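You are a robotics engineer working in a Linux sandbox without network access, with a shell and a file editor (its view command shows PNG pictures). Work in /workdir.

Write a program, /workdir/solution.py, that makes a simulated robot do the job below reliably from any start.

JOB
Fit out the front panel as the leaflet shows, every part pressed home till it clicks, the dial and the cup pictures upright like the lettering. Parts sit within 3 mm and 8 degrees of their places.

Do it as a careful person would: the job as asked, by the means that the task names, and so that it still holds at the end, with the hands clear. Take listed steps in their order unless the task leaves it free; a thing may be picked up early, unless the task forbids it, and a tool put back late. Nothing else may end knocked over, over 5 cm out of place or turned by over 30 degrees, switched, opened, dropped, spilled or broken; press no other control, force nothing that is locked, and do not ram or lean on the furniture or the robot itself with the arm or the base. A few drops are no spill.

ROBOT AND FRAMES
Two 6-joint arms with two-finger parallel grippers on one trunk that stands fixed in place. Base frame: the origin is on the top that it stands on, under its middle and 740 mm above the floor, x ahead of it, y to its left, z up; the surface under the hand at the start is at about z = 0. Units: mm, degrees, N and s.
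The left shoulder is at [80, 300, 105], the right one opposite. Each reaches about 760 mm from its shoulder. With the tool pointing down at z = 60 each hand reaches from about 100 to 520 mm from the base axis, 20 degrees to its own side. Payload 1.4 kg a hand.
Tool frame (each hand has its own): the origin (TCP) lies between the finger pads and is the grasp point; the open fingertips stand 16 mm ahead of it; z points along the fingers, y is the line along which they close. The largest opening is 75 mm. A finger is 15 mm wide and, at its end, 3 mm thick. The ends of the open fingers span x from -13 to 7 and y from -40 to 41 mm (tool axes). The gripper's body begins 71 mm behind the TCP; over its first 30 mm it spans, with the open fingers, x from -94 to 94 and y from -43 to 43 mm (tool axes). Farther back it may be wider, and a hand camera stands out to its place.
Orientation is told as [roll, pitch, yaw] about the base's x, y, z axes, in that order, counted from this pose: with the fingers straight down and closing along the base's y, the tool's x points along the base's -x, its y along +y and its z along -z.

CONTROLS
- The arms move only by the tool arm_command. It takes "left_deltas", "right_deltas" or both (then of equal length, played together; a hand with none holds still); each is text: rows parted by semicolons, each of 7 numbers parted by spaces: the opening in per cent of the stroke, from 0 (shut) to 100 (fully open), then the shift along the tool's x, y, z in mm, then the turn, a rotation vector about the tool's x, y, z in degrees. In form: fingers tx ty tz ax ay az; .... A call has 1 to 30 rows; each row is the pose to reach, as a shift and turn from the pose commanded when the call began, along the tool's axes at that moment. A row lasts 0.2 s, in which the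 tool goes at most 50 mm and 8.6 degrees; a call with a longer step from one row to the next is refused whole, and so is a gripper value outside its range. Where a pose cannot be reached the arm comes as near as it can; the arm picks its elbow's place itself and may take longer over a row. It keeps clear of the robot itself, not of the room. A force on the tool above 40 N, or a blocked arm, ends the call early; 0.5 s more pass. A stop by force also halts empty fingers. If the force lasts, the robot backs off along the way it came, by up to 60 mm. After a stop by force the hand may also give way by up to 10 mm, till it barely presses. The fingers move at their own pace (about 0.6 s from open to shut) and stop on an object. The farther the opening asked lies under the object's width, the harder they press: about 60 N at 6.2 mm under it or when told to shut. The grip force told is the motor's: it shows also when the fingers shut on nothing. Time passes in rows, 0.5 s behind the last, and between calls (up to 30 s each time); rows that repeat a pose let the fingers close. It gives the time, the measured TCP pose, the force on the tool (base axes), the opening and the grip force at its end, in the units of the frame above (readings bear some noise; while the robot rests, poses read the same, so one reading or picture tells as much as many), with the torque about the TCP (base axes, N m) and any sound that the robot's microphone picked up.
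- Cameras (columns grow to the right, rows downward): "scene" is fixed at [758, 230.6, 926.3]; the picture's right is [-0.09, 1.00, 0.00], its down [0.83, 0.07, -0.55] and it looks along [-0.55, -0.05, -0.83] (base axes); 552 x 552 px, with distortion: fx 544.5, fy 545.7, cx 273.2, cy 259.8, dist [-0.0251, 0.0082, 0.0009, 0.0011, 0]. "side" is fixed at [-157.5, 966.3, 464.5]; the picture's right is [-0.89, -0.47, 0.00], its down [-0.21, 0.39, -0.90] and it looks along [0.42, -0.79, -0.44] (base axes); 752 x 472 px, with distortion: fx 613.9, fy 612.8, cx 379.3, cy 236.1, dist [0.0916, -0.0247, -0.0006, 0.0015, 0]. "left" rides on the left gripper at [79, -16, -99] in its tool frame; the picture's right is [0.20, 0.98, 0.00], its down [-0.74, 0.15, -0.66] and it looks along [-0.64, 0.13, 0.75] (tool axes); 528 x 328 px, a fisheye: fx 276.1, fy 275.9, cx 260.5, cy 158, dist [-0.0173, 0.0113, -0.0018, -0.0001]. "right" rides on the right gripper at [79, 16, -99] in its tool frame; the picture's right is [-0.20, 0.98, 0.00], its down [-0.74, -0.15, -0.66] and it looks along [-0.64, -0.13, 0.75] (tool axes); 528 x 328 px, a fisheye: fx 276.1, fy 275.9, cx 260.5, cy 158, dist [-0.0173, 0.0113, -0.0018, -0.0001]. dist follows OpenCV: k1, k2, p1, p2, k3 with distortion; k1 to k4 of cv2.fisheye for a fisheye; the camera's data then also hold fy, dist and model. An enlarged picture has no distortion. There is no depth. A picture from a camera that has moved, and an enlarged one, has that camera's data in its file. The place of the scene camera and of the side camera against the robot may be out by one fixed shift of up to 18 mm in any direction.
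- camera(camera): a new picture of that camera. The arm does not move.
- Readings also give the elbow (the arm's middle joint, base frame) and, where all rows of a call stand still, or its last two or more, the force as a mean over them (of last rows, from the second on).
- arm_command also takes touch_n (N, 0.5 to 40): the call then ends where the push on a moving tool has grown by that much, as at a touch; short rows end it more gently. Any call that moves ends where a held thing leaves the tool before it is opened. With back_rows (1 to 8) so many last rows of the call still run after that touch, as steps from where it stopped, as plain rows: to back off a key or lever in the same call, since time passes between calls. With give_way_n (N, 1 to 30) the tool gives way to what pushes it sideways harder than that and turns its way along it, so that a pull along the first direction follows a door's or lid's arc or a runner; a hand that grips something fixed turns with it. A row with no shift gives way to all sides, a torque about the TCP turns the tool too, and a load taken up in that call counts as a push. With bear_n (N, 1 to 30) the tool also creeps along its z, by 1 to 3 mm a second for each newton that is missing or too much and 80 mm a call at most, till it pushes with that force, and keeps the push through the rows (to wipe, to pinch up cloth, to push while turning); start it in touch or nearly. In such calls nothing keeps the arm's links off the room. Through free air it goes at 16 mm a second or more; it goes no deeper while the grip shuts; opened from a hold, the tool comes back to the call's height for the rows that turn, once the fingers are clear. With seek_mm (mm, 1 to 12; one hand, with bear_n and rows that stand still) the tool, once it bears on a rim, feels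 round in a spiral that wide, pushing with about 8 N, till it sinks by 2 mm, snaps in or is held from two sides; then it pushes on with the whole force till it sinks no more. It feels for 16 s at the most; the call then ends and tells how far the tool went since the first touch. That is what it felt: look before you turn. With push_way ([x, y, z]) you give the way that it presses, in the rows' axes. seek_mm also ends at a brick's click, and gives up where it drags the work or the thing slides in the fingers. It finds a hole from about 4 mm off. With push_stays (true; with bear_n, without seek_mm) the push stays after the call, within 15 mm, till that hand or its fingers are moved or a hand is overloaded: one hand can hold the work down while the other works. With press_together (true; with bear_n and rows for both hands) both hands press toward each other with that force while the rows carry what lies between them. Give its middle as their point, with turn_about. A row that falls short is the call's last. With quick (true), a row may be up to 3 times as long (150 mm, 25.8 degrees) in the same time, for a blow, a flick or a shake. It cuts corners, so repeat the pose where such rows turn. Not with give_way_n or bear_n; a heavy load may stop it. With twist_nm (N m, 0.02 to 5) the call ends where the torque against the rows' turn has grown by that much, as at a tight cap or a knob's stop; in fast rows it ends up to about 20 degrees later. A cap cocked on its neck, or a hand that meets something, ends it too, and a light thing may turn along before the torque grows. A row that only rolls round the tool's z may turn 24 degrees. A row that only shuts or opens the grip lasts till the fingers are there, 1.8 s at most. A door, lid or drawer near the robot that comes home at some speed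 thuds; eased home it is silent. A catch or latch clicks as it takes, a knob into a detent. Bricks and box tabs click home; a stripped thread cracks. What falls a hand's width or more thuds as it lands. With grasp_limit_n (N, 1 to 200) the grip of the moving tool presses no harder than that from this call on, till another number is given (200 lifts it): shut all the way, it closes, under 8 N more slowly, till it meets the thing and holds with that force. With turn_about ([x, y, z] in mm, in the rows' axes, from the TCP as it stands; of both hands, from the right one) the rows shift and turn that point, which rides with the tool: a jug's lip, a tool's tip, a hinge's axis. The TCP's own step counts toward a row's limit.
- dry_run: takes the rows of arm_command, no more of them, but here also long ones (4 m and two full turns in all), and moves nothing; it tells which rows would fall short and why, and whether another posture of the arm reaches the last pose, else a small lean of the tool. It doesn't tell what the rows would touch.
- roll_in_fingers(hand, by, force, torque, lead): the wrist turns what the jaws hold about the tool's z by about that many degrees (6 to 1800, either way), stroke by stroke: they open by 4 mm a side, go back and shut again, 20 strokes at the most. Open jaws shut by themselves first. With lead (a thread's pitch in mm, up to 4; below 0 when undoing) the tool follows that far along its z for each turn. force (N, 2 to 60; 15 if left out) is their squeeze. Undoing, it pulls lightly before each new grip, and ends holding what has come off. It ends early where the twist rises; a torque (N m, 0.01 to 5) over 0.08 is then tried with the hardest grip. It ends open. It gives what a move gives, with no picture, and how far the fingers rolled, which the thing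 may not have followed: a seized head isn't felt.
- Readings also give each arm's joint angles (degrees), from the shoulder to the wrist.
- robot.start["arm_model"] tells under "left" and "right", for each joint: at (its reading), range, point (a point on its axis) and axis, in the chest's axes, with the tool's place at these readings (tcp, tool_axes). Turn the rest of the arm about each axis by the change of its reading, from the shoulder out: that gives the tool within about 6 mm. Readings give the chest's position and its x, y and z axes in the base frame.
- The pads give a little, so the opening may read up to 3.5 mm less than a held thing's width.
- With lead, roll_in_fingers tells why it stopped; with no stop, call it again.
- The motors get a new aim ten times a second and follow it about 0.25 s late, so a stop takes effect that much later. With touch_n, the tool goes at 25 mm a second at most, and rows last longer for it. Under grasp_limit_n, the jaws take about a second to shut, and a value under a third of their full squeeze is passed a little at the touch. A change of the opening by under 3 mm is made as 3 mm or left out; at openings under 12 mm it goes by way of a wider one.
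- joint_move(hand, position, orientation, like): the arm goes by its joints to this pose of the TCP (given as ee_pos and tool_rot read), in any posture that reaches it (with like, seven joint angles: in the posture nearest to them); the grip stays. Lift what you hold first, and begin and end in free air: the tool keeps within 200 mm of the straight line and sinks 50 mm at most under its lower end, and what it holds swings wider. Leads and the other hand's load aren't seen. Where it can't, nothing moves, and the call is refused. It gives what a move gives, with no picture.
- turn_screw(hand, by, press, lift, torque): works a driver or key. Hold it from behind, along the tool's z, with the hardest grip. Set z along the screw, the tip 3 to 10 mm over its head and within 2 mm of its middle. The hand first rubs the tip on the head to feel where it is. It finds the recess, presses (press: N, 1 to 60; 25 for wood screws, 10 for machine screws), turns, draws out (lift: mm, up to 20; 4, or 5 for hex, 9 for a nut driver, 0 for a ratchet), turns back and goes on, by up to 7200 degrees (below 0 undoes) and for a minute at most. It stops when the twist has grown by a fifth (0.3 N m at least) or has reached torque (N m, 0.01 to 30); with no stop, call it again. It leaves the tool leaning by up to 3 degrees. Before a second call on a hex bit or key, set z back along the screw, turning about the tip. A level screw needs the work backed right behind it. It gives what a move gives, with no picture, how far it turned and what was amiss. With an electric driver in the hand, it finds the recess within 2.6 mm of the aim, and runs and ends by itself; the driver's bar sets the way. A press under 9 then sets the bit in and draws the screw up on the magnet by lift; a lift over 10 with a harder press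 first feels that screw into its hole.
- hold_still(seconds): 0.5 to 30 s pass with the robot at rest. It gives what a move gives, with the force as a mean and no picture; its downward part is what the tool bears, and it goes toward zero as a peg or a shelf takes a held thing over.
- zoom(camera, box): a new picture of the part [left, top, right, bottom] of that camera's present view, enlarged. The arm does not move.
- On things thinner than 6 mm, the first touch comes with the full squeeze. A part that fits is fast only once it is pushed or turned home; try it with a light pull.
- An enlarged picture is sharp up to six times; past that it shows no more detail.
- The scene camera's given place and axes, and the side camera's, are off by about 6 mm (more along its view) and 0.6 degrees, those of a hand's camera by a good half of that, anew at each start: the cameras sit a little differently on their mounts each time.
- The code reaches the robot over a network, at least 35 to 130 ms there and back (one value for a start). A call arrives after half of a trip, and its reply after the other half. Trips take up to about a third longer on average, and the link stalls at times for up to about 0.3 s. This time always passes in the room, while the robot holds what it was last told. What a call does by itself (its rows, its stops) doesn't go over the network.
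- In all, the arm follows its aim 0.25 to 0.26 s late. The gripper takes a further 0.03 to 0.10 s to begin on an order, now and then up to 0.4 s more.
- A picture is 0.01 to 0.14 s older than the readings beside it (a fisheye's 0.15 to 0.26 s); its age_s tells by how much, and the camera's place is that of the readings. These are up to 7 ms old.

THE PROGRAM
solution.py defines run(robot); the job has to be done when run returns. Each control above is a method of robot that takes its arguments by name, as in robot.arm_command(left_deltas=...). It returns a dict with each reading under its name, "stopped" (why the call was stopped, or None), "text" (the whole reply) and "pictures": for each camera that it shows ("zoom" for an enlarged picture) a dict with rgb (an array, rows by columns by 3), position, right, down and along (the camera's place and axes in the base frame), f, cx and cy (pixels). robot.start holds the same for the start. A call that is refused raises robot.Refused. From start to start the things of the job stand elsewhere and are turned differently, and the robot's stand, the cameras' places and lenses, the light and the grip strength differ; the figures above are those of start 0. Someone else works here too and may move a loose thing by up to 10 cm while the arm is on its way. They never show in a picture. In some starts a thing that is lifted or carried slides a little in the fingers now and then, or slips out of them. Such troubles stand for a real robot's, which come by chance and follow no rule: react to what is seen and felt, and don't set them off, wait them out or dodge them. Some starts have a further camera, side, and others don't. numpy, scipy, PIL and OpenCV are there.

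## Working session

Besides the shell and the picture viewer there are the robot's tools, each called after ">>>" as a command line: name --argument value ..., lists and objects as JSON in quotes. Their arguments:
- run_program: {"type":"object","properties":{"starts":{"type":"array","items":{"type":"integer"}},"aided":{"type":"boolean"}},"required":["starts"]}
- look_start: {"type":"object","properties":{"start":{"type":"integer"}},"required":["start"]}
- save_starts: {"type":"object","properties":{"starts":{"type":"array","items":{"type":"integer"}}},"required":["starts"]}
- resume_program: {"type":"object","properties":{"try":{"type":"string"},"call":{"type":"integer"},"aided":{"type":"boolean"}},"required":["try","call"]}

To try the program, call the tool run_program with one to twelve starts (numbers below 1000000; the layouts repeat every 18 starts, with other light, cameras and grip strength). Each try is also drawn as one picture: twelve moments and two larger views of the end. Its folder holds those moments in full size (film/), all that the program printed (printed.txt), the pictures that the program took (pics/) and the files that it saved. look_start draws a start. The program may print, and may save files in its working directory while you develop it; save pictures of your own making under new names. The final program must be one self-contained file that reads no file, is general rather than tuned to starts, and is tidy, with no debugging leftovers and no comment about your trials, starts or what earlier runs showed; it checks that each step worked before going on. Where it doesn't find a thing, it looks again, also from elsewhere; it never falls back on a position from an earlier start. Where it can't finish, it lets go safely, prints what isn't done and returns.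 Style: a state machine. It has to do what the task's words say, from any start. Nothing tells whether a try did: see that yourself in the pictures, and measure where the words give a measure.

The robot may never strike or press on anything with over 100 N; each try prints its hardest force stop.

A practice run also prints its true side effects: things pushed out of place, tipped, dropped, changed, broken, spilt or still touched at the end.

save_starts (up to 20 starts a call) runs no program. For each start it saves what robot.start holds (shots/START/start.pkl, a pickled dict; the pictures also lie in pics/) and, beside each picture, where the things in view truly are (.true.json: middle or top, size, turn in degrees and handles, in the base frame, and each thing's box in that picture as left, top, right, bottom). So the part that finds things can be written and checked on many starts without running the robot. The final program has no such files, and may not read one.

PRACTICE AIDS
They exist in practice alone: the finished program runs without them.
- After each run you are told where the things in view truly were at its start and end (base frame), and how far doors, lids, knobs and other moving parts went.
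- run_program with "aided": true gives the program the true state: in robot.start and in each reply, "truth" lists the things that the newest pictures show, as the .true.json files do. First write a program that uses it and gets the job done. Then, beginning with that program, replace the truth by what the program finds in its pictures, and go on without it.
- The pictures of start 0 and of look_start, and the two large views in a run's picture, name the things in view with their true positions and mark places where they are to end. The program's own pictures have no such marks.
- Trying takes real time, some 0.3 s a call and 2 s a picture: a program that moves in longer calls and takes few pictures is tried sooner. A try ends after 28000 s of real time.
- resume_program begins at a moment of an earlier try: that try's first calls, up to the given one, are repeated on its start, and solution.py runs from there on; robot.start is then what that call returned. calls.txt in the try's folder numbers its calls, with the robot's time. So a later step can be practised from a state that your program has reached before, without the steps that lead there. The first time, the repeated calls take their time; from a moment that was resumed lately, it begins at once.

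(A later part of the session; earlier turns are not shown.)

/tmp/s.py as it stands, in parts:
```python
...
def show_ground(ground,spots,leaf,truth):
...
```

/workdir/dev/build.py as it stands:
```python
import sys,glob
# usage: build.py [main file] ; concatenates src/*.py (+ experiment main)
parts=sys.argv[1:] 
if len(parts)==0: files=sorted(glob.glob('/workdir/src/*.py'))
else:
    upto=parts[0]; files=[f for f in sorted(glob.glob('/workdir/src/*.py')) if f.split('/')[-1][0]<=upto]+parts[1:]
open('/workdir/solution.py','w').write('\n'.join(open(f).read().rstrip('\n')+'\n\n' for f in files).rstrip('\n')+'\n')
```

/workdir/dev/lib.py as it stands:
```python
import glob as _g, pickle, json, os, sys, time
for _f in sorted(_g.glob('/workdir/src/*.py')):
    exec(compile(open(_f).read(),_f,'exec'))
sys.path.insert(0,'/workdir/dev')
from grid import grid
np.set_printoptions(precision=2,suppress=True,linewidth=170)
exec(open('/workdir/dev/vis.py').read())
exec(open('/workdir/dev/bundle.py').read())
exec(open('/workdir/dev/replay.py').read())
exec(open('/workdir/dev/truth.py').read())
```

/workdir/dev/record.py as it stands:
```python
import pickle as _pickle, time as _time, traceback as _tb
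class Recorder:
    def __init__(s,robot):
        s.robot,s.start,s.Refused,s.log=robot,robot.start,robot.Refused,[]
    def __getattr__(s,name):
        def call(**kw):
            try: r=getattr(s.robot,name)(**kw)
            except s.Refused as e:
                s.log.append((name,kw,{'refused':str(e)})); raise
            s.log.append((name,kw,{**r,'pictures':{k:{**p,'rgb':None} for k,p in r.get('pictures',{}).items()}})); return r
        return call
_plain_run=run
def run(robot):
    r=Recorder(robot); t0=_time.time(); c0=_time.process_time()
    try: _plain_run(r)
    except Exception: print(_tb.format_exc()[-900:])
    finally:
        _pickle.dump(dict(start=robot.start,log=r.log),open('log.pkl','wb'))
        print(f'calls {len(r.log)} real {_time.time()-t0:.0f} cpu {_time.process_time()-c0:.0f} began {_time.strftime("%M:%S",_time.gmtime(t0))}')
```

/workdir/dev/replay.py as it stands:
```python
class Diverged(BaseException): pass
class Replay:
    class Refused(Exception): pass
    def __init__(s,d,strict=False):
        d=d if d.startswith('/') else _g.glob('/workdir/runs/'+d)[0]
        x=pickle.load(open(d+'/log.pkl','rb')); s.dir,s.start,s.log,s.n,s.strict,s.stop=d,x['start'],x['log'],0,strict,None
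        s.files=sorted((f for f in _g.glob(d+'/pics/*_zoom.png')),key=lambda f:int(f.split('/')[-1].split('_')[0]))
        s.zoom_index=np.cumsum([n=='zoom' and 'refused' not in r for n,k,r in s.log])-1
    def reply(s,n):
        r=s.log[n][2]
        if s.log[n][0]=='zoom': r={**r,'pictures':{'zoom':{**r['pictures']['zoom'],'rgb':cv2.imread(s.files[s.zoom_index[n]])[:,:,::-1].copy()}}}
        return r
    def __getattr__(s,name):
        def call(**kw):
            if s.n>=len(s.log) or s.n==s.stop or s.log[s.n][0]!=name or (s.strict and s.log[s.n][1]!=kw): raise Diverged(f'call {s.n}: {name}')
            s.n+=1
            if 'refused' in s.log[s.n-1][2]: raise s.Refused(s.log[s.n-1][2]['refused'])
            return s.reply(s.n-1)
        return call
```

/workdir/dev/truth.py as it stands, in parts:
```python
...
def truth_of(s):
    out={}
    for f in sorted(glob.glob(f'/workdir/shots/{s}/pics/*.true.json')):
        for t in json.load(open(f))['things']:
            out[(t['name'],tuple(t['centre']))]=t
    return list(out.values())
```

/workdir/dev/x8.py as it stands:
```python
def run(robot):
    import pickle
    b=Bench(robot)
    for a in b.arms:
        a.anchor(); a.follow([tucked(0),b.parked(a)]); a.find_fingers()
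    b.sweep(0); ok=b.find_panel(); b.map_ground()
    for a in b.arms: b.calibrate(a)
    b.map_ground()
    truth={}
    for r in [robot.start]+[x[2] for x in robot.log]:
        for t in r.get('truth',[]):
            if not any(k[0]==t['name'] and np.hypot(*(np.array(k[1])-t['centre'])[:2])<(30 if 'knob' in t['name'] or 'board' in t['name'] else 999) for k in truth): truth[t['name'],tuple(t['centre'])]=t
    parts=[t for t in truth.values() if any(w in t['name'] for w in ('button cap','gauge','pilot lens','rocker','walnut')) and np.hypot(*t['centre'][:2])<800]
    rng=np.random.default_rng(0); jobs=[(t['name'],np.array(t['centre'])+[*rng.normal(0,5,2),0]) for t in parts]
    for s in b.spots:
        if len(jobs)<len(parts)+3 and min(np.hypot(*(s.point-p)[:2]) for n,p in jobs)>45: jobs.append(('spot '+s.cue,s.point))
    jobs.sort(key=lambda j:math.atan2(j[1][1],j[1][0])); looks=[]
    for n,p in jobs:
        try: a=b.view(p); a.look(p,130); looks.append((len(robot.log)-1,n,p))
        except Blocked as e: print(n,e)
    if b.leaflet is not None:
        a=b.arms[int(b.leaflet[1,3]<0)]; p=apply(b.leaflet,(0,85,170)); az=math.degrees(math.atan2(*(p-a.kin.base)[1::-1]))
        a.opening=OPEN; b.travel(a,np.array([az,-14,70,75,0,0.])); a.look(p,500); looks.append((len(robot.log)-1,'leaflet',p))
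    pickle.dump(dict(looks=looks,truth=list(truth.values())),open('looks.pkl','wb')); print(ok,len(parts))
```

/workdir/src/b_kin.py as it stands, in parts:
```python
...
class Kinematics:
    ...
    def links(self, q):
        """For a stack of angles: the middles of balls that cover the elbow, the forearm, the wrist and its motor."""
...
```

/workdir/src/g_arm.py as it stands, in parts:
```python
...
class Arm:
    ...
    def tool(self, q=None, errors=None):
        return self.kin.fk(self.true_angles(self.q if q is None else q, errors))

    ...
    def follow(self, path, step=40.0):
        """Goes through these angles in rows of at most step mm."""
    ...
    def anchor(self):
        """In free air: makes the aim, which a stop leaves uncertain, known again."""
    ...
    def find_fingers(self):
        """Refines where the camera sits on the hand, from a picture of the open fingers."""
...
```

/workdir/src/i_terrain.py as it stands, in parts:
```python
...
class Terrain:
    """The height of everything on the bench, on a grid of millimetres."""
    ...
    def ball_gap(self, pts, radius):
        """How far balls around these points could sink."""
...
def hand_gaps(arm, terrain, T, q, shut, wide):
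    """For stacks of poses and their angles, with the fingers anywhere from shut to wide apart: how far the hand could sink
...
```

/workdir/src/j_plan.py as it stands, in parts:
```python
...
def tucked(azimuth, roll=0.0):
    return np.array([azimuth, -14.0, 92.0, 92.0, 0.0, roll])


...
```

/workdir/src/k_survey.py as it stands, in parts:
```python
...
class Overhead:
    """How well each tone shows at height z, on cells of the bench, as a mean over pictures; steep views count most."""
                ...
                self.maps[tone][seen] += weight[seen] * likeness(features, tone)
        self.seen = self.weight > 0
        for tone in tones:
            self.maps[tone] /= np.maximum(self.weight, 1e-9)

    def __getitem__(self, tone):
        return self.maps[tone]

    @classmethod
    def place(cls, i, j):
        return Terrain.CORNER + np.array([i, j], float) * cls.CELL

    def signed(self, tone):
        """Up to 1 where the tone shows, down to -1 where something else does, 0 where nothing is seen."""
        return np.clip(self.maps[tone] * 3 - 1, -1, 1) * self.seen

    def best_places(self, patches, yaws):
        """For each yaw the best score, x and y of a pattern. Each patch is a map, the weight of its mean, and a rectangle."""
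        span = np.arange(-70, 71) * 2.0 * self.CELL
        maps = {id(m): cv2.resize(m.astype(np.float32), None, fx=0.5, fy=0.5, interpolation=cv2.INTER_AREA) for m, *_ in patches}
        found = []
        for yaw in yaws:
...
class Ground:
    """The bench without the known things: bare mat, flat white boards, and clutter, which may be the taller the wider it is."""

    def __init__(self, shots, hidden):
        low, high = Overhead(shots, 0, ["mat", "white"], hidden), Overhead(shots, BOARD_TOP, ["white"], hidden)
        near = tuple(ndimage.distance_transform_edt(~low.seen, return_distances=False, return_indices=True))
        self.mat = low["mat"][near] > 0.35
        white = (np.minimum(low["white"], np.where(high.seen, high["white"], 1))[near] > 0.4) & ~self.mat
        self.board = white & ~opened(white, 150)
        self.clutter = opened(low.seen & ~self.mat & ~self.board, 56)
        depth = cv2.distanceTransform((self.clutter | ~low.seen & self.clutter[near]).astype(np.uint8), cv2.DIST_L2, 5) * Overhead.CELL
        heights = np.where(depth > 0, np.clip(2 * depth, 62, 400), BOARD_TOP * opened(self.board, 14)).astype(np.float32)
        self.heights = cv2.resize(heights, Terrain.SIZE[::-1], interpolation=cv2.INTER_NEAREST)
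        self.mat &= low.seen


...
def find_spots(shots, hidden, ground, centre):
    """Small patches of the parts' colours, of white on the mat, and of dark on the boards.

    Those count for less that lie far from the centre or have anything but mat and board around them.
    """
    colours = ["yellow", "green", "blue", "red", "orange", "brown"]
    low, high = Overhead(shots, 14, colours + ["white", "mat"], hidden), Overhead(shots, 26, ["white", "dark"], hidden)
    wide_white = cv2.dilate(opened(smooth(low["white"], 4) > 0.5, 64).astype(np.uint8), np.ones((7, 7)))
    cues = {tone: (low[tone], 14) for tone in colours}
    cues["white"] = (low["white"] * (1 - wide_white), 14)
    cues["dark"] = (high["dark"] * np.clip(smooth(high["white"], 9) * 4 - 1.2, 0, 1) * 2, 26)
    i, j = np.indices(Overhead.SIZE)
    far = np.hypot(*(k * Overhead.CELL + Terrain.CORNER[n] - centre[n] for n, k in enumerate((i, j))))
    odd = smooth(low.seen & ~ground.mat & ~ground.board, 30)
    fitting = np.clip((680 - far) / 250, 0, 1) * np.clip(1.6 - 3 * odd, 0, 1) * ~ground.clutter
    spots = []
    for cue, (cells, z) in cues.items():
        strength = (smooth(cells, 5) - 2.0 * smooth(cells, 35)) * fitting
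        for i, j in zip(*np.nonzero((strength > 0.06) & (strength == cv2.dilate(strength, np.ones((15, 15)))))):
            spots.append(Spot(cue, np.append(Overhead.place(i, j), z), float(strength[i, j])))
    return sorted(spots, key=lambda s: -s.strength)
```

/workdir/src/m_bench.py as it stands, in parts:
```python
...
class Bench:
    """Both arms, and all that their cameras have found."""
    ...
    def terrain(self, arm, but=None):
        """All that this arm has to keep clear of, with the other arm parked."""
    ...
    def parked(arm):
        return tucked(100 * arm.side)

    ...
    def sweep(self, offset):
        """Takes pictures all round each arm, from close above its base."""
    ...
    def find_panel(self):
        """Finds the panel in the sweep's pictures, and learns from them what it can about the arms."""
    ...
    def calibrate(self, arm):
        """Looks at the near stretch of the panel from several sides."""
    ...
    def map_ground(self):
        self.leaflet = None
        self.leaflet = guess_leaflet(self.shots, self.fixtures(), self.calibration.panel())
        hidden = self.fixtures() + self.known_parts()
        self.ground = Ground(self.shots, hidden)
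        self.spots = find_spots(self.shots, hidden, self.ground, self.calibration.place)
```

View /workdir/pics/g.png

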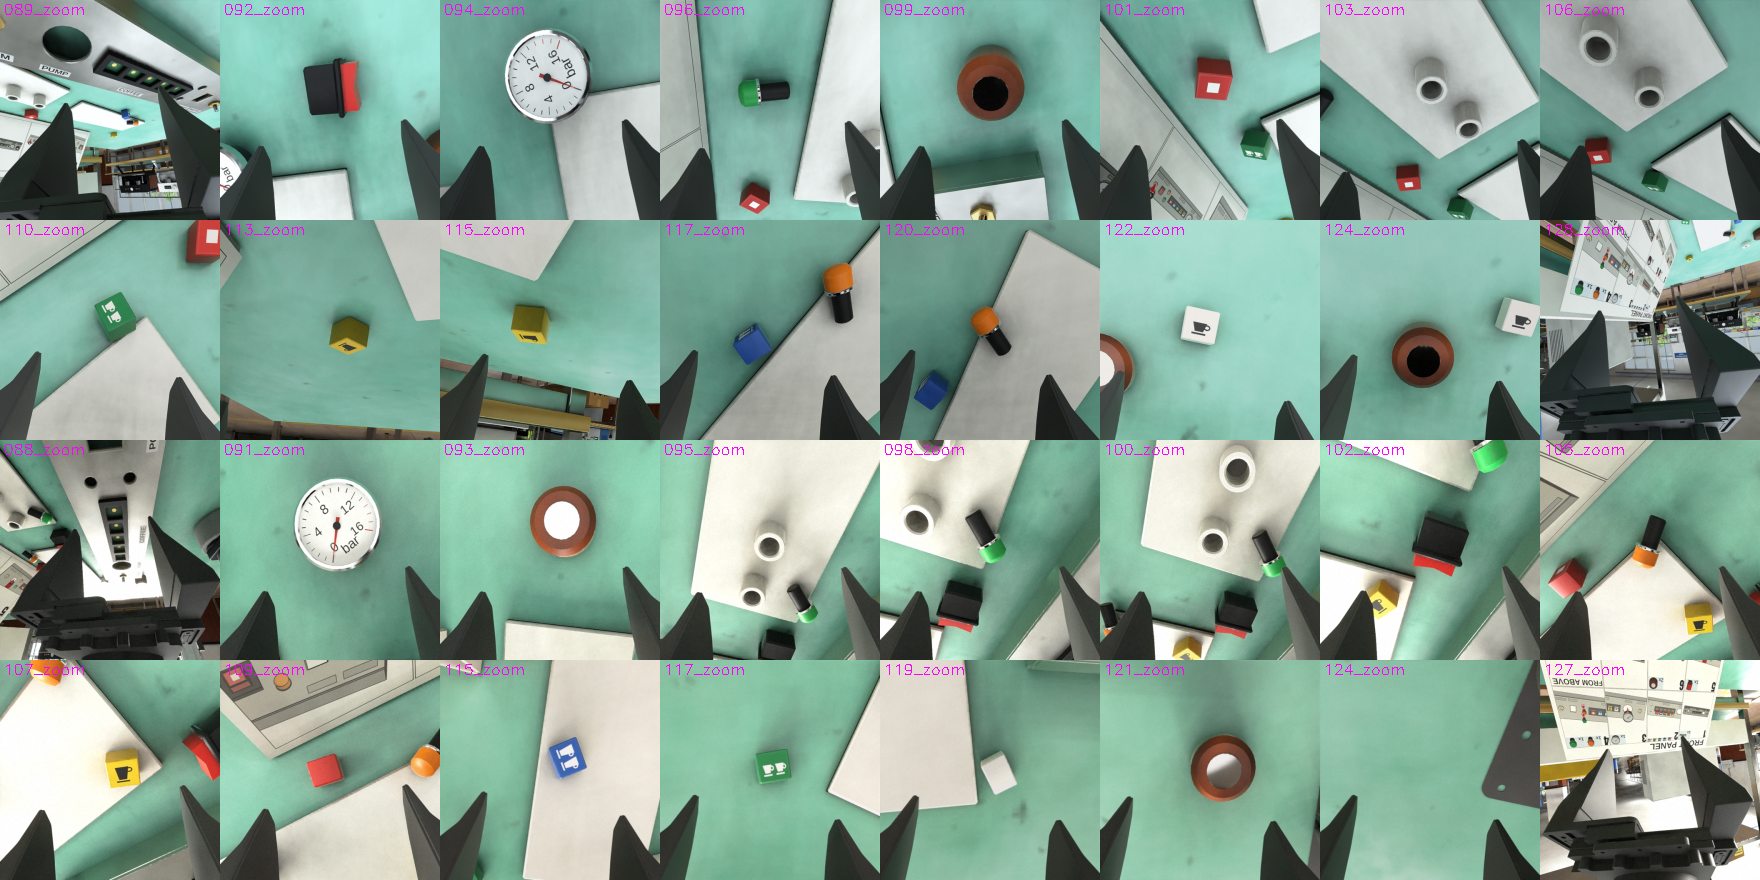

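```bash
cd /workdir && sed -i 's/np.array(\[az,-14,70,75,0,0.\])/np.array([az,-14,76,85,0,0.])/' dev/x8.py && python3 dev/build.py m dev/x8.py dev/record.py
```

```text
(no output)
```

>>> run_program --starts '[0,1,2,3,4,5,6,8]' --aided true

```text
start 0: the program ran to its end; ended at 159 s after 104 calls; force stops 0; side effects: none; picture: runs/013_start0/film.png
truly, at the start (base frame, mm): front panel middle [240.0, 197.0, 27.0], turned -100.0 degrees; white button cap middle [347.0, 525.0, 9.0], turned -179.0 degrees; yellow button cap middle [183.0, 482.0, 9.0], turned 22.0 degrees; green button cap middle [137.0, 468.0, 9.0], turned -48.0 degrees; blue button cap middle [387.0, 444.0, 17.0], turned -58.0 degrees; red button cap middle [255.0, 596.0, 9.0], turned -142.0 degrees; panel gauge middle [478.0, -80.0, 26.0], turned 160.0 degrees; green pilot lens middle [418.0, 366.0, 16.0], turned -168.0 degrees; orange pilot lens middle [395.0, 166.0, 9.0], turned -135.0 degrees; mains rocker middle [440.0, 191.0, 13.0], turned -20.0 degrees; walnut knob middle [134.0, 555.0, 14.0], turned 31.0 degrees; walnut knob middle [201.0, -111.0, 14.0], turned 123.0 degrees; kitting board middle [405.0, 355.0, 4.0], turned -90.0 degrees; leaflet middle [611.0, 232.0, 133.0], turned -89.0 degrees; brass union nut middle [584.0, -297.0, 12.0], turned -91.0 degrees; brass union nut middle [584.0, -330.0, 12.0], turned -15.0 degrees
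truly, at the end (base frame, mm): front panel middle [240.0, 197.0, 27.0], turned -100.0 degrees; white button cap middle [347.0, 525.0, 9.0], turned -179.0 degrees; yellow button cap middle [183.0, 482.0, 9.0], turned 22.0 degrees; green button cap middle [137.0, 468.0, 9.0], turned -48.0 degrees; blue button cap middle [387.0, 444.0, 17.0], turned -58.0 degrees; red button cap middle [255.0, 596.0, 9.0], turned -142.0 degrees; panel gauge middle [478.0, -80.0, 26.0], turned 160.0 degrees; green pilot lens middle [418.0, 366.0, 16.0], turned -168.0 degrees; orange pilot lens middle [395.0, 166.0, 9.0], turned -135.0 degrees; mains rocker middle [440.0, 191.0, 13.0], turned -20.0 degrees; walnut knob middle [134.0, 555.0, 14.0], turned 31.0 degrees; walnut knob middle [201.0, -111.0, 14.0], turned 123.0 degrees; kitting board middle [405.0, 355.0, 4.0], turned -90.0 degrees; leaflet middle [611.0, 232.0, 133.0], turned -89.0 degrees; kitting board middle [420.0, 16.0, 15.0], turned -83.0 degrees; cam ring middle [243.0, -853.0, 19.0], turned -55.0 degrees
True 11
calls 104 real 188 cpu 22 began 48:29

start 1: the program ran to its end; ended at 164 s after 106 calls; force stops 0; side effects: none; picture: runs/013_start1/film.png
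truly, at the start (base frame, mm): front panel middle [214.0, 224.0, 27.0], turned -99.0 degrees; white button cap middle [198.0, 504.0, 9.0], turned -147.0 degrees; yellow button cap middle [484.0, 201.0, 9.0], turned -164.0 degrees; green button cap middle [432.0, 194.0, 9.0], turned 99.0 degrees; blue button cap middle [421.0, 548.0, 9.0], turned 82.0 degrees; red button cap middle [492.0, 351.0, 9.0], turned -17.0 degrees; panel gauge middle [196.0, -155.0, 18.0], turned 157.0 degrees; green pilot lens middle [422.0, 403.0, 16.0], turned 50.0 degrees; orange pilot lens middle [443.0, 270.0, 16.0], turned 121.0 degrees; mains rocker middle [334.0, 87.0, 21.0], turned 179.0 degrees; walnut knob middle [351.0, 545.0, 14.0], turned 14.0 degrees; walnut knob middle [78.0, -76.0, 14.0], turned 109.0 degrees; kitting board middle [405.0, 355.0, 4.0], turned -90.0 degrees; brass union nut middle [584.0, -297.0, 12.0], turned -91.0 degrees; brass union nut middle [584.0, -330.0, 12.0], turned -15.0 degrees; brass union nut middle [584.0, -363.0, 12.0], turned 131.0 degrees
truly, at the end (base frame, mm): front panel middle [214.0, 224.0, 27.0], turned -99.0 degrees; white button cap middle [198.0, 504.0, 9.0], turned -147.0 degrees; yellow button cap middle [504.0, 258.0, 9.0], turned -169.0 degrees; green button cap middle [432.0, 194.0, 9.0], turned 99.0 degrees; blue button cap middle [421.0, 548.0, 9.0], turned 82.0 degrees; red button cap middle [492.0, 351.0, 9.0], turned -17.0 degrees; panel gauge middle [196.0, -155.0, 18.0], turned 157.0 degrees; green pilot lens middle [422.0, 403.0, 16.0], turned 50.0 degrees; orange pilot lens middle [443.0, 270.0, 16.0], turned 121.0 degrees; mains rocker middle [334.0, 87.0, 21.0], turned 179.0 degrees; walnut knob middle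 [351.0, 545.0, 14.0], turned 14.0 degrees; walnut knob middle [78.0, -76.0, 14.0], turned 109.0 degrees; kitting board middle [405.0, 355.0, 4.0], turned -90.0 degrees; kitting board middle [382.0, 27.0, 15.0], turned -87.0 degrees; leaflet middle [630.0, 194.0, 133.0], turned -87.0 degrees
True 11
calls 106 real 199 cpu 23 began 48:13

start 2: the program ran to its end; ended at 169 s after 107 calls; force stops 0; side effects: none; picture: runs/013_start2/film.png
truly, at the start (base frame, mm): front panel middle [255.0, 147.0, 27.0], turned -90.0 degrees; white button cap middle [126.0, 260.0, 9.0], turned -97.0 degrees; yellow button cap middle [273.0, 440.0, 9.0], turned -168.0 degrees; green button cap middle [488.0, 288.0, 9.0], turned 49.0 degrees; blue button cap middle [225.0, 446.0, 9.0], turned -123.0 degrees; red button cap middle [509.0, 431.0, 9.0], turned 56.0 degrees; panel gauge middle [169.0, -151.0, 18.0], turned -76.0 degrees; green pilot lens middle [353.0, -176.0, 8.0], turned -139.0 degrees; orange pilot lens middle [374.0, -253.0, 8.0], turned -144.0 degrees; mains rocker middle [474.0, -15.0, 13.0], turned -179.0 degrees; walnut knob middle [124.0, 468.0, 14.0], turned 25.0 degrees; walnut knob middle [213.0, -260.0, 14.0], turned 93.0 degrees; kitting board middle [405.0, 255.0, 4.0], turned -90.0 degrees; brass union nut middle [584.0, -397.0, 12.0], turned -91.0 degrees; brass union nut middle [584.0, -430.0, 12.0], turned -15.0 degrees; brass union nut middle [621.0, -397.0, 12.0], turned 162.0 degrees
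truly, at the end (base frame, mm): front panel middle [255.0, 147.0, 27.0], turned -90.0 degrees; white button cap middle [126.0, 260.0, 9.0], turned -97.0 degrees; yellow button cap middle [273.0, 440.0, 9.0], turned -168.0 degrees; green button cap middle [489.0, 380.0, 9.0], turned 46.0 degrees; blue button cap middle [225.0, 446.0, 9.0], turned -123.0 degrees; red button cap middle [509.0, 431.0, 9.0], turned 56.0 degrees; panel gauge middle [169.0, -151.0, 18.0], turned -76.0 degrees; green pilot lens middle [353.0, -176.0, 8.0], turned -139.0 degrees; orange pilot lens middle [374.0, -253.0, 8.0], turned -144.0 degrees; mains rocker middle [474.0, -15.0, 13.0], turned -179.0 degrees; walnut knob middle [124.0, 468.0, 14.0], turned 25.0 degrees; walnut knob middle [213.0, -260.0, 14.0], turned 93.0 degrees; kitting board middle [405.0, 255.0, 4.0], turned -90.0 degrees
True 11
calls 107 real 208 cpu 23 began 48:11

start 3: the program ran to its end; ended at 165 s after 106 calls; force stops 0; side effects: none; picture: runs/013_start3/film.png
truly, at the start (base frame, mm): front panel middle [258.0, -18.0, 27.0], turned -93.0 degrees; white button cap middle [475.0, 105.0, 13.0], turned 149.0 degrees; yellow button cap middle [414.0, 169.0, 17.0], turned -159.0 degrees; green button cap middle [220.0, 310.0, 9.0], turned 128.0 degrees; blue button cap middle [57.0, 144.0, 9.0], turned 165.0 degrees; red button cap middle [304.0, 383.0, 9.0], turned -142.0 degrees; panel gauge middle [397.0, -372.0, 18.0], turned 104.0 degrees; green pilot lens middle [186.0, -298.0, 8.0], turned -100.0 degrees; orange pilot lens middle [412.0, 94.0, 16.0], turned -130.0 degrees; mains rocker middle [458.0, -68.0, 17.0], turned 8.0 degrees; walnut knob middle [155.0,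 363.0, 14.0], turned -177.0 degrees; walnut knob middle [191.0, -382.0, 14.0], turned -11.0 degrees; kitting board middle [402.0, -153.0, 15.0], turned -89.0 degrees; kitting board middle [415.0, 124.0, 4.0], turned -93.0 degrees; leaflet middle [610.0, -71.0, 133.0], turned -86.0 degrees; brass union nut middle [584.0, -563.0, 12.0], turned 131.0 degrees
truly, at the end (base frame, mm): front panel middle [258.0, -18.0, 27.0], turned -93.0 degrees; white button cap middle [475.0, 105.0, 13.0], turned 149.0 degrees; yellow button cap middle [414.0, 169.0, 17.0], turned -159.0 degrees; green button cap middle [220.0, 310.0, 9.0], turned 128.0 degrees; blue button cap middle [57.0, 144.0, 9.0], turned 165.0 degrees; red button cap middle [304.0, 383.0, 9.0], turned -142.0 degrees; panel gauge middle [397.0, -372.0, 18.0], turned 104.0 degrees; green pilot lens middle [186.0, -298.0, 8.0], turned -100.0 degrees; orange pilot lens middle [412.0, 94.0, 16.0], turned -130.0 degrees; mains rocker middle [458.0, -68.0, 17.0], turned 8.0 degrees; walnut knob middle [155.0, 363.0, 14.0], turned -177.0 degrees; walnut knob middle [191.0, -382.0, 14.0], turned -11.0 degrees; kitting board middle [402.0, -153.0, 15.0], turned -89.0 degrees; leaflet middle [610.0, -71.0, 133.0], turned -86.0 degrees; kitting board middle [415.0, 124.0, 4.0], turned -93.0 degrees
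True 11
calls 106 real 199 cpu 23 began 48:14

start 4: the program ran to its end; ended at 165 s after 104 calls; force stops 0; side effects: none; picture: runs/013_start4/film.png
truly, at the start (base frame, mm): front panel middle [255.0, 90.0, 27.0], turned -90.0 degrees; white button cap middle [396.0, 234.0, 14.0], turned -62.0 degrees; yellow button cap middle [255.0, 379.0, 9.0], turned -78.0 degrees; green button cap middle [469.0, 127.0, 17.0], turned 58.0 degrees; blue button cap middle [286.0, 427.0, 9.0], turned -180.0 degrees; red button cap middle [345.0, 394.0, 9.0], turned 32.0 degrees; panel gauge middle [269.0, -198.0, 18.0], turned 59.0 degrees; green pilot lens middle [420.0, 180.0, 16.0], turned 69.0 degrees; orange pilot lens middle [372.0, -241.0, 8.0], turned 162.0 degrees; mains rocker middle [584.0, -156.0, 13.0], turned -12.0 degrees; walnut knob middle [207.0, 447.0, 14.0], turned -115.0 degrees; walnut knob middle [112.0, -92.0, 14.0], turned -11.0 degrees; kitting board middle [455.0, 231.0, 4.0], turned -90.0 degrees; brass union nut middle [584.0, -397.0, 12.0], turned -91.0 degrees; brass union nut middle [584.0, -430.0, 12.0], turned -15.0 degrees; kitting board middle [405.0, -55.0, 15.0], turned -90.0 degrees
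truly, at the end (base frame, mm): front panel middle [255.0, 90.0, 27.0], turned -90.0 degrees; white button cap middle [396.0, 234.0, 14.0], turned -62.0 degrees; yellow button cap middle [255.0, 379.0, 9.0], turned -78.0 degrees; green button cap middle [469.0, 127.0, 17.0], turned 58.0 degrees; blue button cap middle [286.0, 427.0, 9.0], turned -180.0 degrees; red button cap middle [345.0, 394.0, 9.0], turned 32.0 degrees; panel gauge middle [269.0, -198.0, 18.0], turned 59.0 degrees; green pilot lens middle [420.0, 180.0, 16.0], turned 69.0 degrees; orange pilot lens middle [372.0, -241.0, 8.0], turned 162.0 degrees; mains rocker middle [584.0, -156.0, 13.0], turned -12.0 degrees; walnut knob middle [155.0, 436.0, 14.0], turned -118.0 degrees; walnut knob middle [112.0, -92.0, 14.0], turned -11.0 degrees; kitting board middle [455.0, 231.0, 4.0], turned -90.0 degrees; leaflet middle [628.0, 128.0, 133.0], turned -89.0 degrees; kitting board middle [405.0, -55.0, 15.0], turned -90.0 degrees
True 11
calls 104 real 204 cpu 29 began 48:33

start 5: the program ran to its end; ended at 158 s after 105 calls; force stops 0; side effects: none; picture: runs/013_start5/film.png
truly, at the start (base frame, mm): front panel middle [266.0, -59.0, 27.0], turned -92.0 degrees; white button cap middle [329.0, 217.0, 9.0], turned -139.0 degrees; yellow button cap middle [482.0, -80.0, 9.0], turned -3.0 degrees; green button cap middle [368.0, 160.0, 17.0], turned -126.0 degrees; blue button cap middle [510.0, -184.0, 9.0], turned -107.0 degrees; red button cap middle [422.0, 156.0, 17.0], turned 90.0 degrees; panel gauge middle [473.0, -372.0, 22.0], turned 101.0 degrees; green pilot lens middle [486.0, 120.0, 8.0], turned 75.0 degrees; orange pilot lens middle [160.0, -326.0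, 8.0], turned -38.0 degrees; mains rocker middle [286.0, -413.0, 13.0], turned 37.0 degrees; walnut knob middle [119.0, 179.0, 14.0], turned 60.0 degrees; walnut knob middle [221.0, -320.0, 14.0], turned -6.0 degrees; kitting board middle [405.0, -255.0, 15.0], turned -90.0 degrees; kitting board middle [405.0, 55.0, 4.0], turned -90.0 degrees; leaflet middle [645.0, -153.0, 133.0], turned -90.0 degrees; brass union nut middle [584.0, -597.0, 12.0], turned -91.0 degrees
truly, at the end (base frame, mm): front panel middle [266.0, -59.0, 27.0], turned -92.0 degrees; white button cap middle [329.0, 217.0, 9.0], turned -139.0 degrees; yellow button cap middle [482.0, -80.0, 9.0], turned -3.0 degrees; green button cap middle [368.0, 160.0, 17.0], turned -126.0 degrees; blue button cap middle [510.0, -184.0, 9.0], turned -107.0 degrees; red button cap middle [422.0, 156.0, 17.0], turned 90.0 degrees; panel gauge middle [473.0, -372.0, 22.0], turned 101.0 degrees; green pilot lens middle [486.0, 120.0, 8.0], turned 75.0 degrees; orange pilot lens middle [160.0, -326.0, 8.0], turned -38.0 degrees; mains rocker middle [286.0, -413.0, 13.0], turned 37.0 degrees; walnut knob middle [119.0, 179.0, 14.0], turned 60.0 degrees; walnut knob middle [221.0, -320.0, 14.0], turned -6.0 degrees; kitting board middle [405.0, -255.0, 15.0], turned -90.0 degrees; leaflet middle [645.0, -153.0, 133.0], turned -90.0 degrees; kitting board middle [405.0, 55.0, 4.0], turned -90.0 degrees
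True 11
calls 105 real 200 cpu 24 began 48:15

start 6: the program ran to its end; ended at 176 s after 105 calls; force stops 0; side effects: none; picture: runs/013_start6/film.png
truly, at the start (base frame, mm): front panel middle [220.0, 203.0, 27.0], turned -94.0 degrees; white button cap middle [383.0, 361.0, 17.0], turned -62.0 degrees; yellow button cap middle [337.0, 356.0, 13.0], turned -138.0 degrees; green button cap middle [371.0, 228.0, 17.0], turned 38.0 degrees; blue button cap middle [290.0, 547.0, 9.0], turned -140.0 degrees; red button cap middle [238.0, 508.0, 9.0], turned -21.0 degrees; panel gauge middle [314.0, -106.0, 18.0], turned 160.0 degrees; green pilot lens middle [439.0, -64.0, 16.0], turned 64.0 degrees; orange pilot lens middle [343.0, 447.0, 8.0], turned 122.0 degrees; mains rocker middle [400.0, 120.0, 21.0], turned 41.0 degrees; walnut knob middle [109.0, 515.0, 14.0], turned 70.0 degrees; walnut knob middle [106.0, 42.0, 14.0], turned 77.0 degrees; kitting board middle [391.0, 322.0, 4.0], turned -100.0 degrees; brass union nut middle [584.0, -297.0, 12.0], turned -91.0 degrees; brass union nut middle [584.0, -330.0, 12.0], turned -15.0 degrees; brass union nut middle [584.0, -363.0, 12.0], turned 131.0 degrees
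truly, at the end (base frame, mm): front panel middle [220.0, 203.0, 27.0], turned -94.0 degrees; white button cap middle [383.0, 361.0, 17.0], turned -62.0 degrees; yellow button cap middle [337.0, 356.0, 13.0], turned -138.0 degrees; green button cap middle [371.0, 228.0, 17.0], turned 38.0 degrees; blue button cap middle [290.0, 547.0, 9.0], turned -140.0 degrees; red button cap middle [238.0, 508.0, 9.0], turned -21.0 degrees; panel gauge middle [314.0, -106.0, 18.0], turned 160.0 degrees; green pilot lens middle [439.0, -64.0, 16.0], turned 64.0 degrees; orange pilot lens middle [343.0, 447.0, 8.0], turned 122.0 degrees; mains rocker middle [400.0, 120.0, 21.0], turned 41.0 degrees; walnut knob middle [109.0, 515.0, 14.0], turned 70.0 degrees; walnut knob middle [106.0, 42.0, 14.0], turned 77.0 degrees; kitting board middle [391.0, 322.0, 4.0], turned -100.0 degrees; kitting board middle [417.0, 48.0, 15.0], turned -89.0 degrees; leaflet middle [589.0, 122.0, 133.0], turned -91.0 degrees; cam ring middle [243.0, -853.0, 19.0], turned -55.0 degrees
True 11
calls 105 real 201 cpu 22 began 48:32

start 8: the program ran to its end; ended at 63 s after 56 calls; force stops 0; side effects: none; picture: runs/013_start8/film.png
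truly, at the start (base frame, mm): front panel middle [202.0, -222.0, 27.0], turned -84.0 degrees; white button cap middle [364.0, 67.0, 9.0], turned 53.0 degrees; yellow button cap middle [447.0, -273.0, 9.0], turned 124.0 degrees; green button cap middle [443.0, -114.0, 17.0], turned 92.0 degrees; blue button cap middle [365.0, -213.0, 17.0], turned -16.0 degrees; red button cap middle [314.0, 85.0, 9.0], turned -2.0 degrees; panel gauge middle [232.0, -578.0, 18.0], turned -167.0 degrees; green pilot lens middle [335.0, -582.0, 8.0], turned -39.0 degrees; orange pilot lens middle [429.0, -437.0, 8.0], turned -58.0 degrees; mains rocker middle [359.0, -475.0, 21.0], turned 40.0 degrees; walnut knob middle [38.0, 84.0, 14.0], turned -165.0 degrees; walnut knob middle [-18.0, -423.0, 14.0], turned 137.0 degrees; kitting board middle [355.0, -405.0, 15.0], turned -90.0 degrees; leaflet middle [578.0, -278.0, 133.0], turned -91.0 degrees; kitting board middle [394.0, -114.0, 4.0], turned -89.0 degrees
truly, at the end (base frame, mm): front panel middle [202.0, -222.0, 27.0], turned -84.0 degrees; white button cap middle [364.0, 67.0, 9.0], turned 53.0 degrees; yellow button cap middle [447.0, -273.0, 9.0], turned 124.0 degrees; green button cap middle [443.0, -114.0, 17.0], turned 92.0 degrees; blue button cap middle [365.0, -213.0, 17.0], turned -16.0 degrees; red button cap middle [314.0, 85.0, 9.0], turned -2.0 degrees; panel gauge middle [232.0, -578.0, 18.0], turned -167.0 degrees; green pilot lens middle [335.0, -582.0, 8.0], turned -39.0 degrees; orange pilot lens middle [429.0, -437.0, 8.0], turned -58.0 degrees; mains rocker middle [359.0, -475.0, 21.0], turned 40.0 degrees; walnut knob middle [38.0, 84.0, 14.0], turned -165.0 degrees; walnut knob middle [-18.0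, -423.0, 14.0], turned 137.0 degrees; kitting board middle [355.0, -405.0, 15.0], turned -90.0 degrees
Traceback (most recent call last):
  File "solution.py", line 1509, in run
    try: _plain_run(r)
         ~~~~~~~~~~^^^
  File "solution.py", line 1475, in run
    for a in b.arms: b.calibrate(a)
                     ~~~~~~~~~~~^^^
  File "solution.py", line 1453, in calibrate
    self.view(point, used=[point + way for way in ways], arms=[arm])
    ~~~~~~~~~^^^^^^^^^^^^^^^^^^^^^^^^^^^^^^^^^^^^^^^^^^^^^^^^^^^^^^^
  File "solution.py", line 1421, in view
    self.travel(arm, arm.angles_for(T))
    ~~~~~~~~~~~^^^^^^^^^^^^^^^^^^^^^^^^
  File "solution.py", line 1405, in travel
    self._travel(arm, goal, but, load)
    ~~~~~~~~~~~~^^^^^^^^^^^^^^^^^^^^^^
  File "solution.py", line 1410, in _travel
    raise Blocked("no free way")
<run_path>.Blocked: no free way

calls 56 real 99 cpu 11 began 48:32
```

```bash
cd /workdir && ls runs | tail -12 && cat > /tmp/m.py <<'EOF'
exec(open('/tmp/s.py').read())
robot=Replay('013_start8'); b=Bench(robot)
for a in b.arms:
    a.anchor(); a.follow([tucked(0),b.parked(a)]); a.find_fingers()
b.sweep(0); ok=b.find_panel(); b.map_ground(); print(ok,b.calibration.place,b.leaflet[:2,3])
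_route=route
def route(arm,terrain,goal,load=None):
    r=_route(arm,terrain,goal,load); print(arm.hand,arm.q,goal,None if r is None else len(r))
    if r is None:
        for q in (arm.q,goal):
            T=arm.tool(q)[None]; print(hand_gaps(arm,terrain,T,q[None],75,75),terrain.ball_gap(arm.kin.links(q[None]),40),T[0,:3,3])
        cv2.imwrite('/workdir/pics/g.png',np.hstack([show_ground(b.ground,b.spots,b.leaflet,truth_of(8)),cv2.applyColorMap((np.sqrt(np.minimum(terrain.heights,400)/400)*255).astype(np.uint8),cv2.COLORMAP_JET)[::-2,::-2]]))
    return r
try:
    for a in b.arms: b.calibrate(a)
except BaseException as e: print(repr(e))
EOF
python3 /tmp/m.py
```

```text
011_start0
011_start7
012_start7
012_start9
013_start0
013_start1
013_start2
013_start3
013_start4
013_start5
013_start6
013_start8
True [ 212.23 -217.09  277.99] [ 493. -263.]
left [ 99.94 -13.88  91.53  92.34  -0.13  -0.15] [-56.79  28.16  65.36  85.94  14.63 -86.67] None
(array([-31.1]), array([-39.89]), array([-33.28])) [[131.47 153.12  55.82 147.63 184.14 240.85  30.51]] [ 21.17 490.97 168.89]
(array([39.7]), array([25.]), array([113.79])) [[275.93 270.57 196.62 293.28 289.42 253.39 209.11]] [211.52 -67.62  95.49]
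Blocked('no free way')
```

View /workdir/pics/g.png

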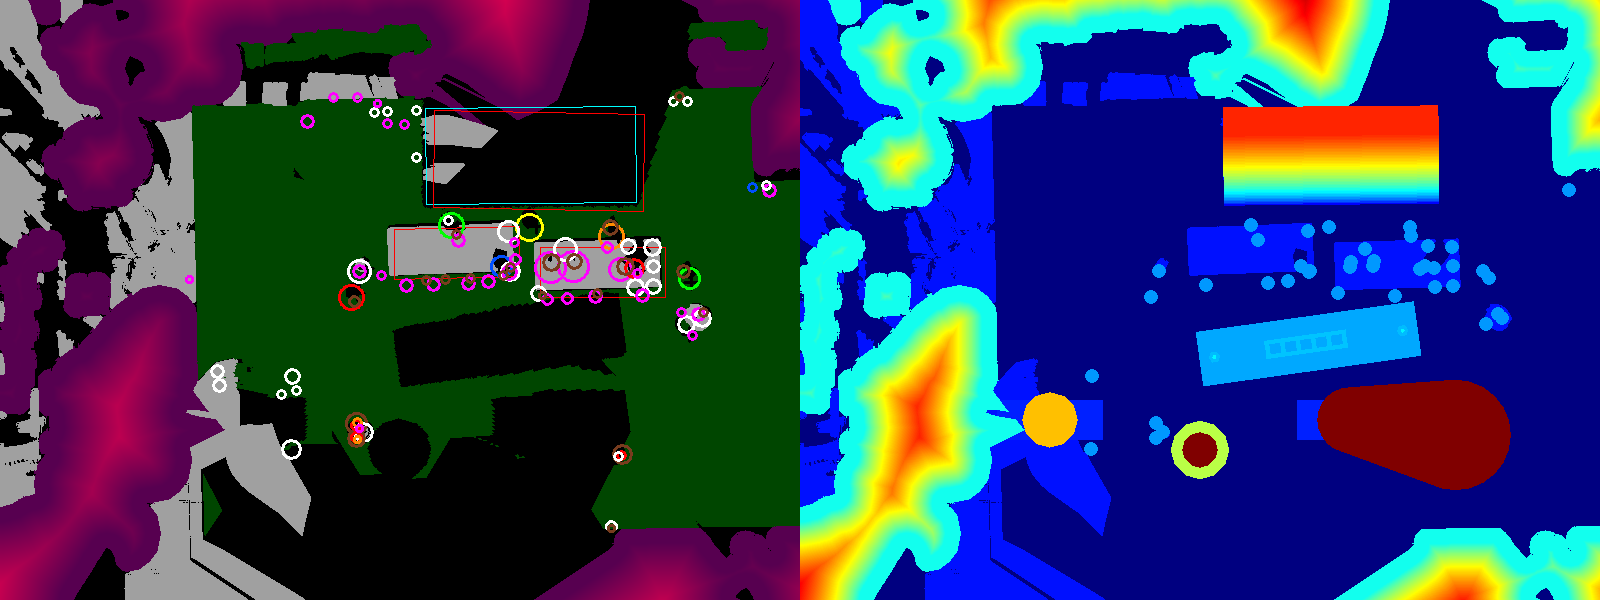

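```bash
cd /workdir && python3 - <<'EOF'
p='src/k_survey.py'; s=open(p).read()
s=s.replace('''    """The bench without the known things: bare mat, flat white boards, and clutter, which may be the taller the wider it is."""

    def __init__(self, shots, hidden):''','''    """The bench without the known things: bare mat, flat white boards, and clutter.

    Clutter may be the taller the wider it is, except near the arms' bases, where the hands have passed over it.
    """

    def __init__(self, shots, hidden, bases):''')
s=s.replace('''        heights = np.where(depth > 0, np.clip(2 * depth, 62, 400),''','''        tallest = np.clip(2 * (np.min([Overhead.distance(base) for base in bases], 0) - 360), 62, 400)
        heights = np.where(depth > 0, np.clip(2 * depth, 62, tallest),''')
s=s.replace('''    def signed(self, tone):''','''    @classmethod
    def distance(cls, point):
        i, j = np.indices(cls.SIZE) * cls.CELL
        return np.hypot(i + Terrain.CORNER[0] - point[0], j + Terrain.CORNER[1] - point[1])

    def signed(self, tone):''')
s=s.replace('''    i, j = np.indices(Overhead.SIZE)
    far = np.hypot(*(k * Overhead.CELL + Terrain.CORNER[n] - centre[n] for n, k in enumerate((i, j))))
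''','').replace('(680 - far)','(680 - Overhead.distance(centre))')
open(p,'w').write(s)
p='src/m_bench.py'; s=open(p).read()
s=s.replace('Ground(self.shots, hidden)','Ground(self.shots, hidden, [arm.kin.base for arm in self.arms])')
open(p,'w').write(s)
EOF
python3 dev/build.py m dev/x8.py dev/record.py; python3 /tmp/m.py
```

```text
True [ 212.23 -217.09  277.99] [ 493. -263.]
left [ 99.94 -13.88  91.53  92.34  -0.13  -0.15] [-56.79  28.16  65.36  85.94  14.63 -86.67] 2
Diverged('call 56: arm_command')
```

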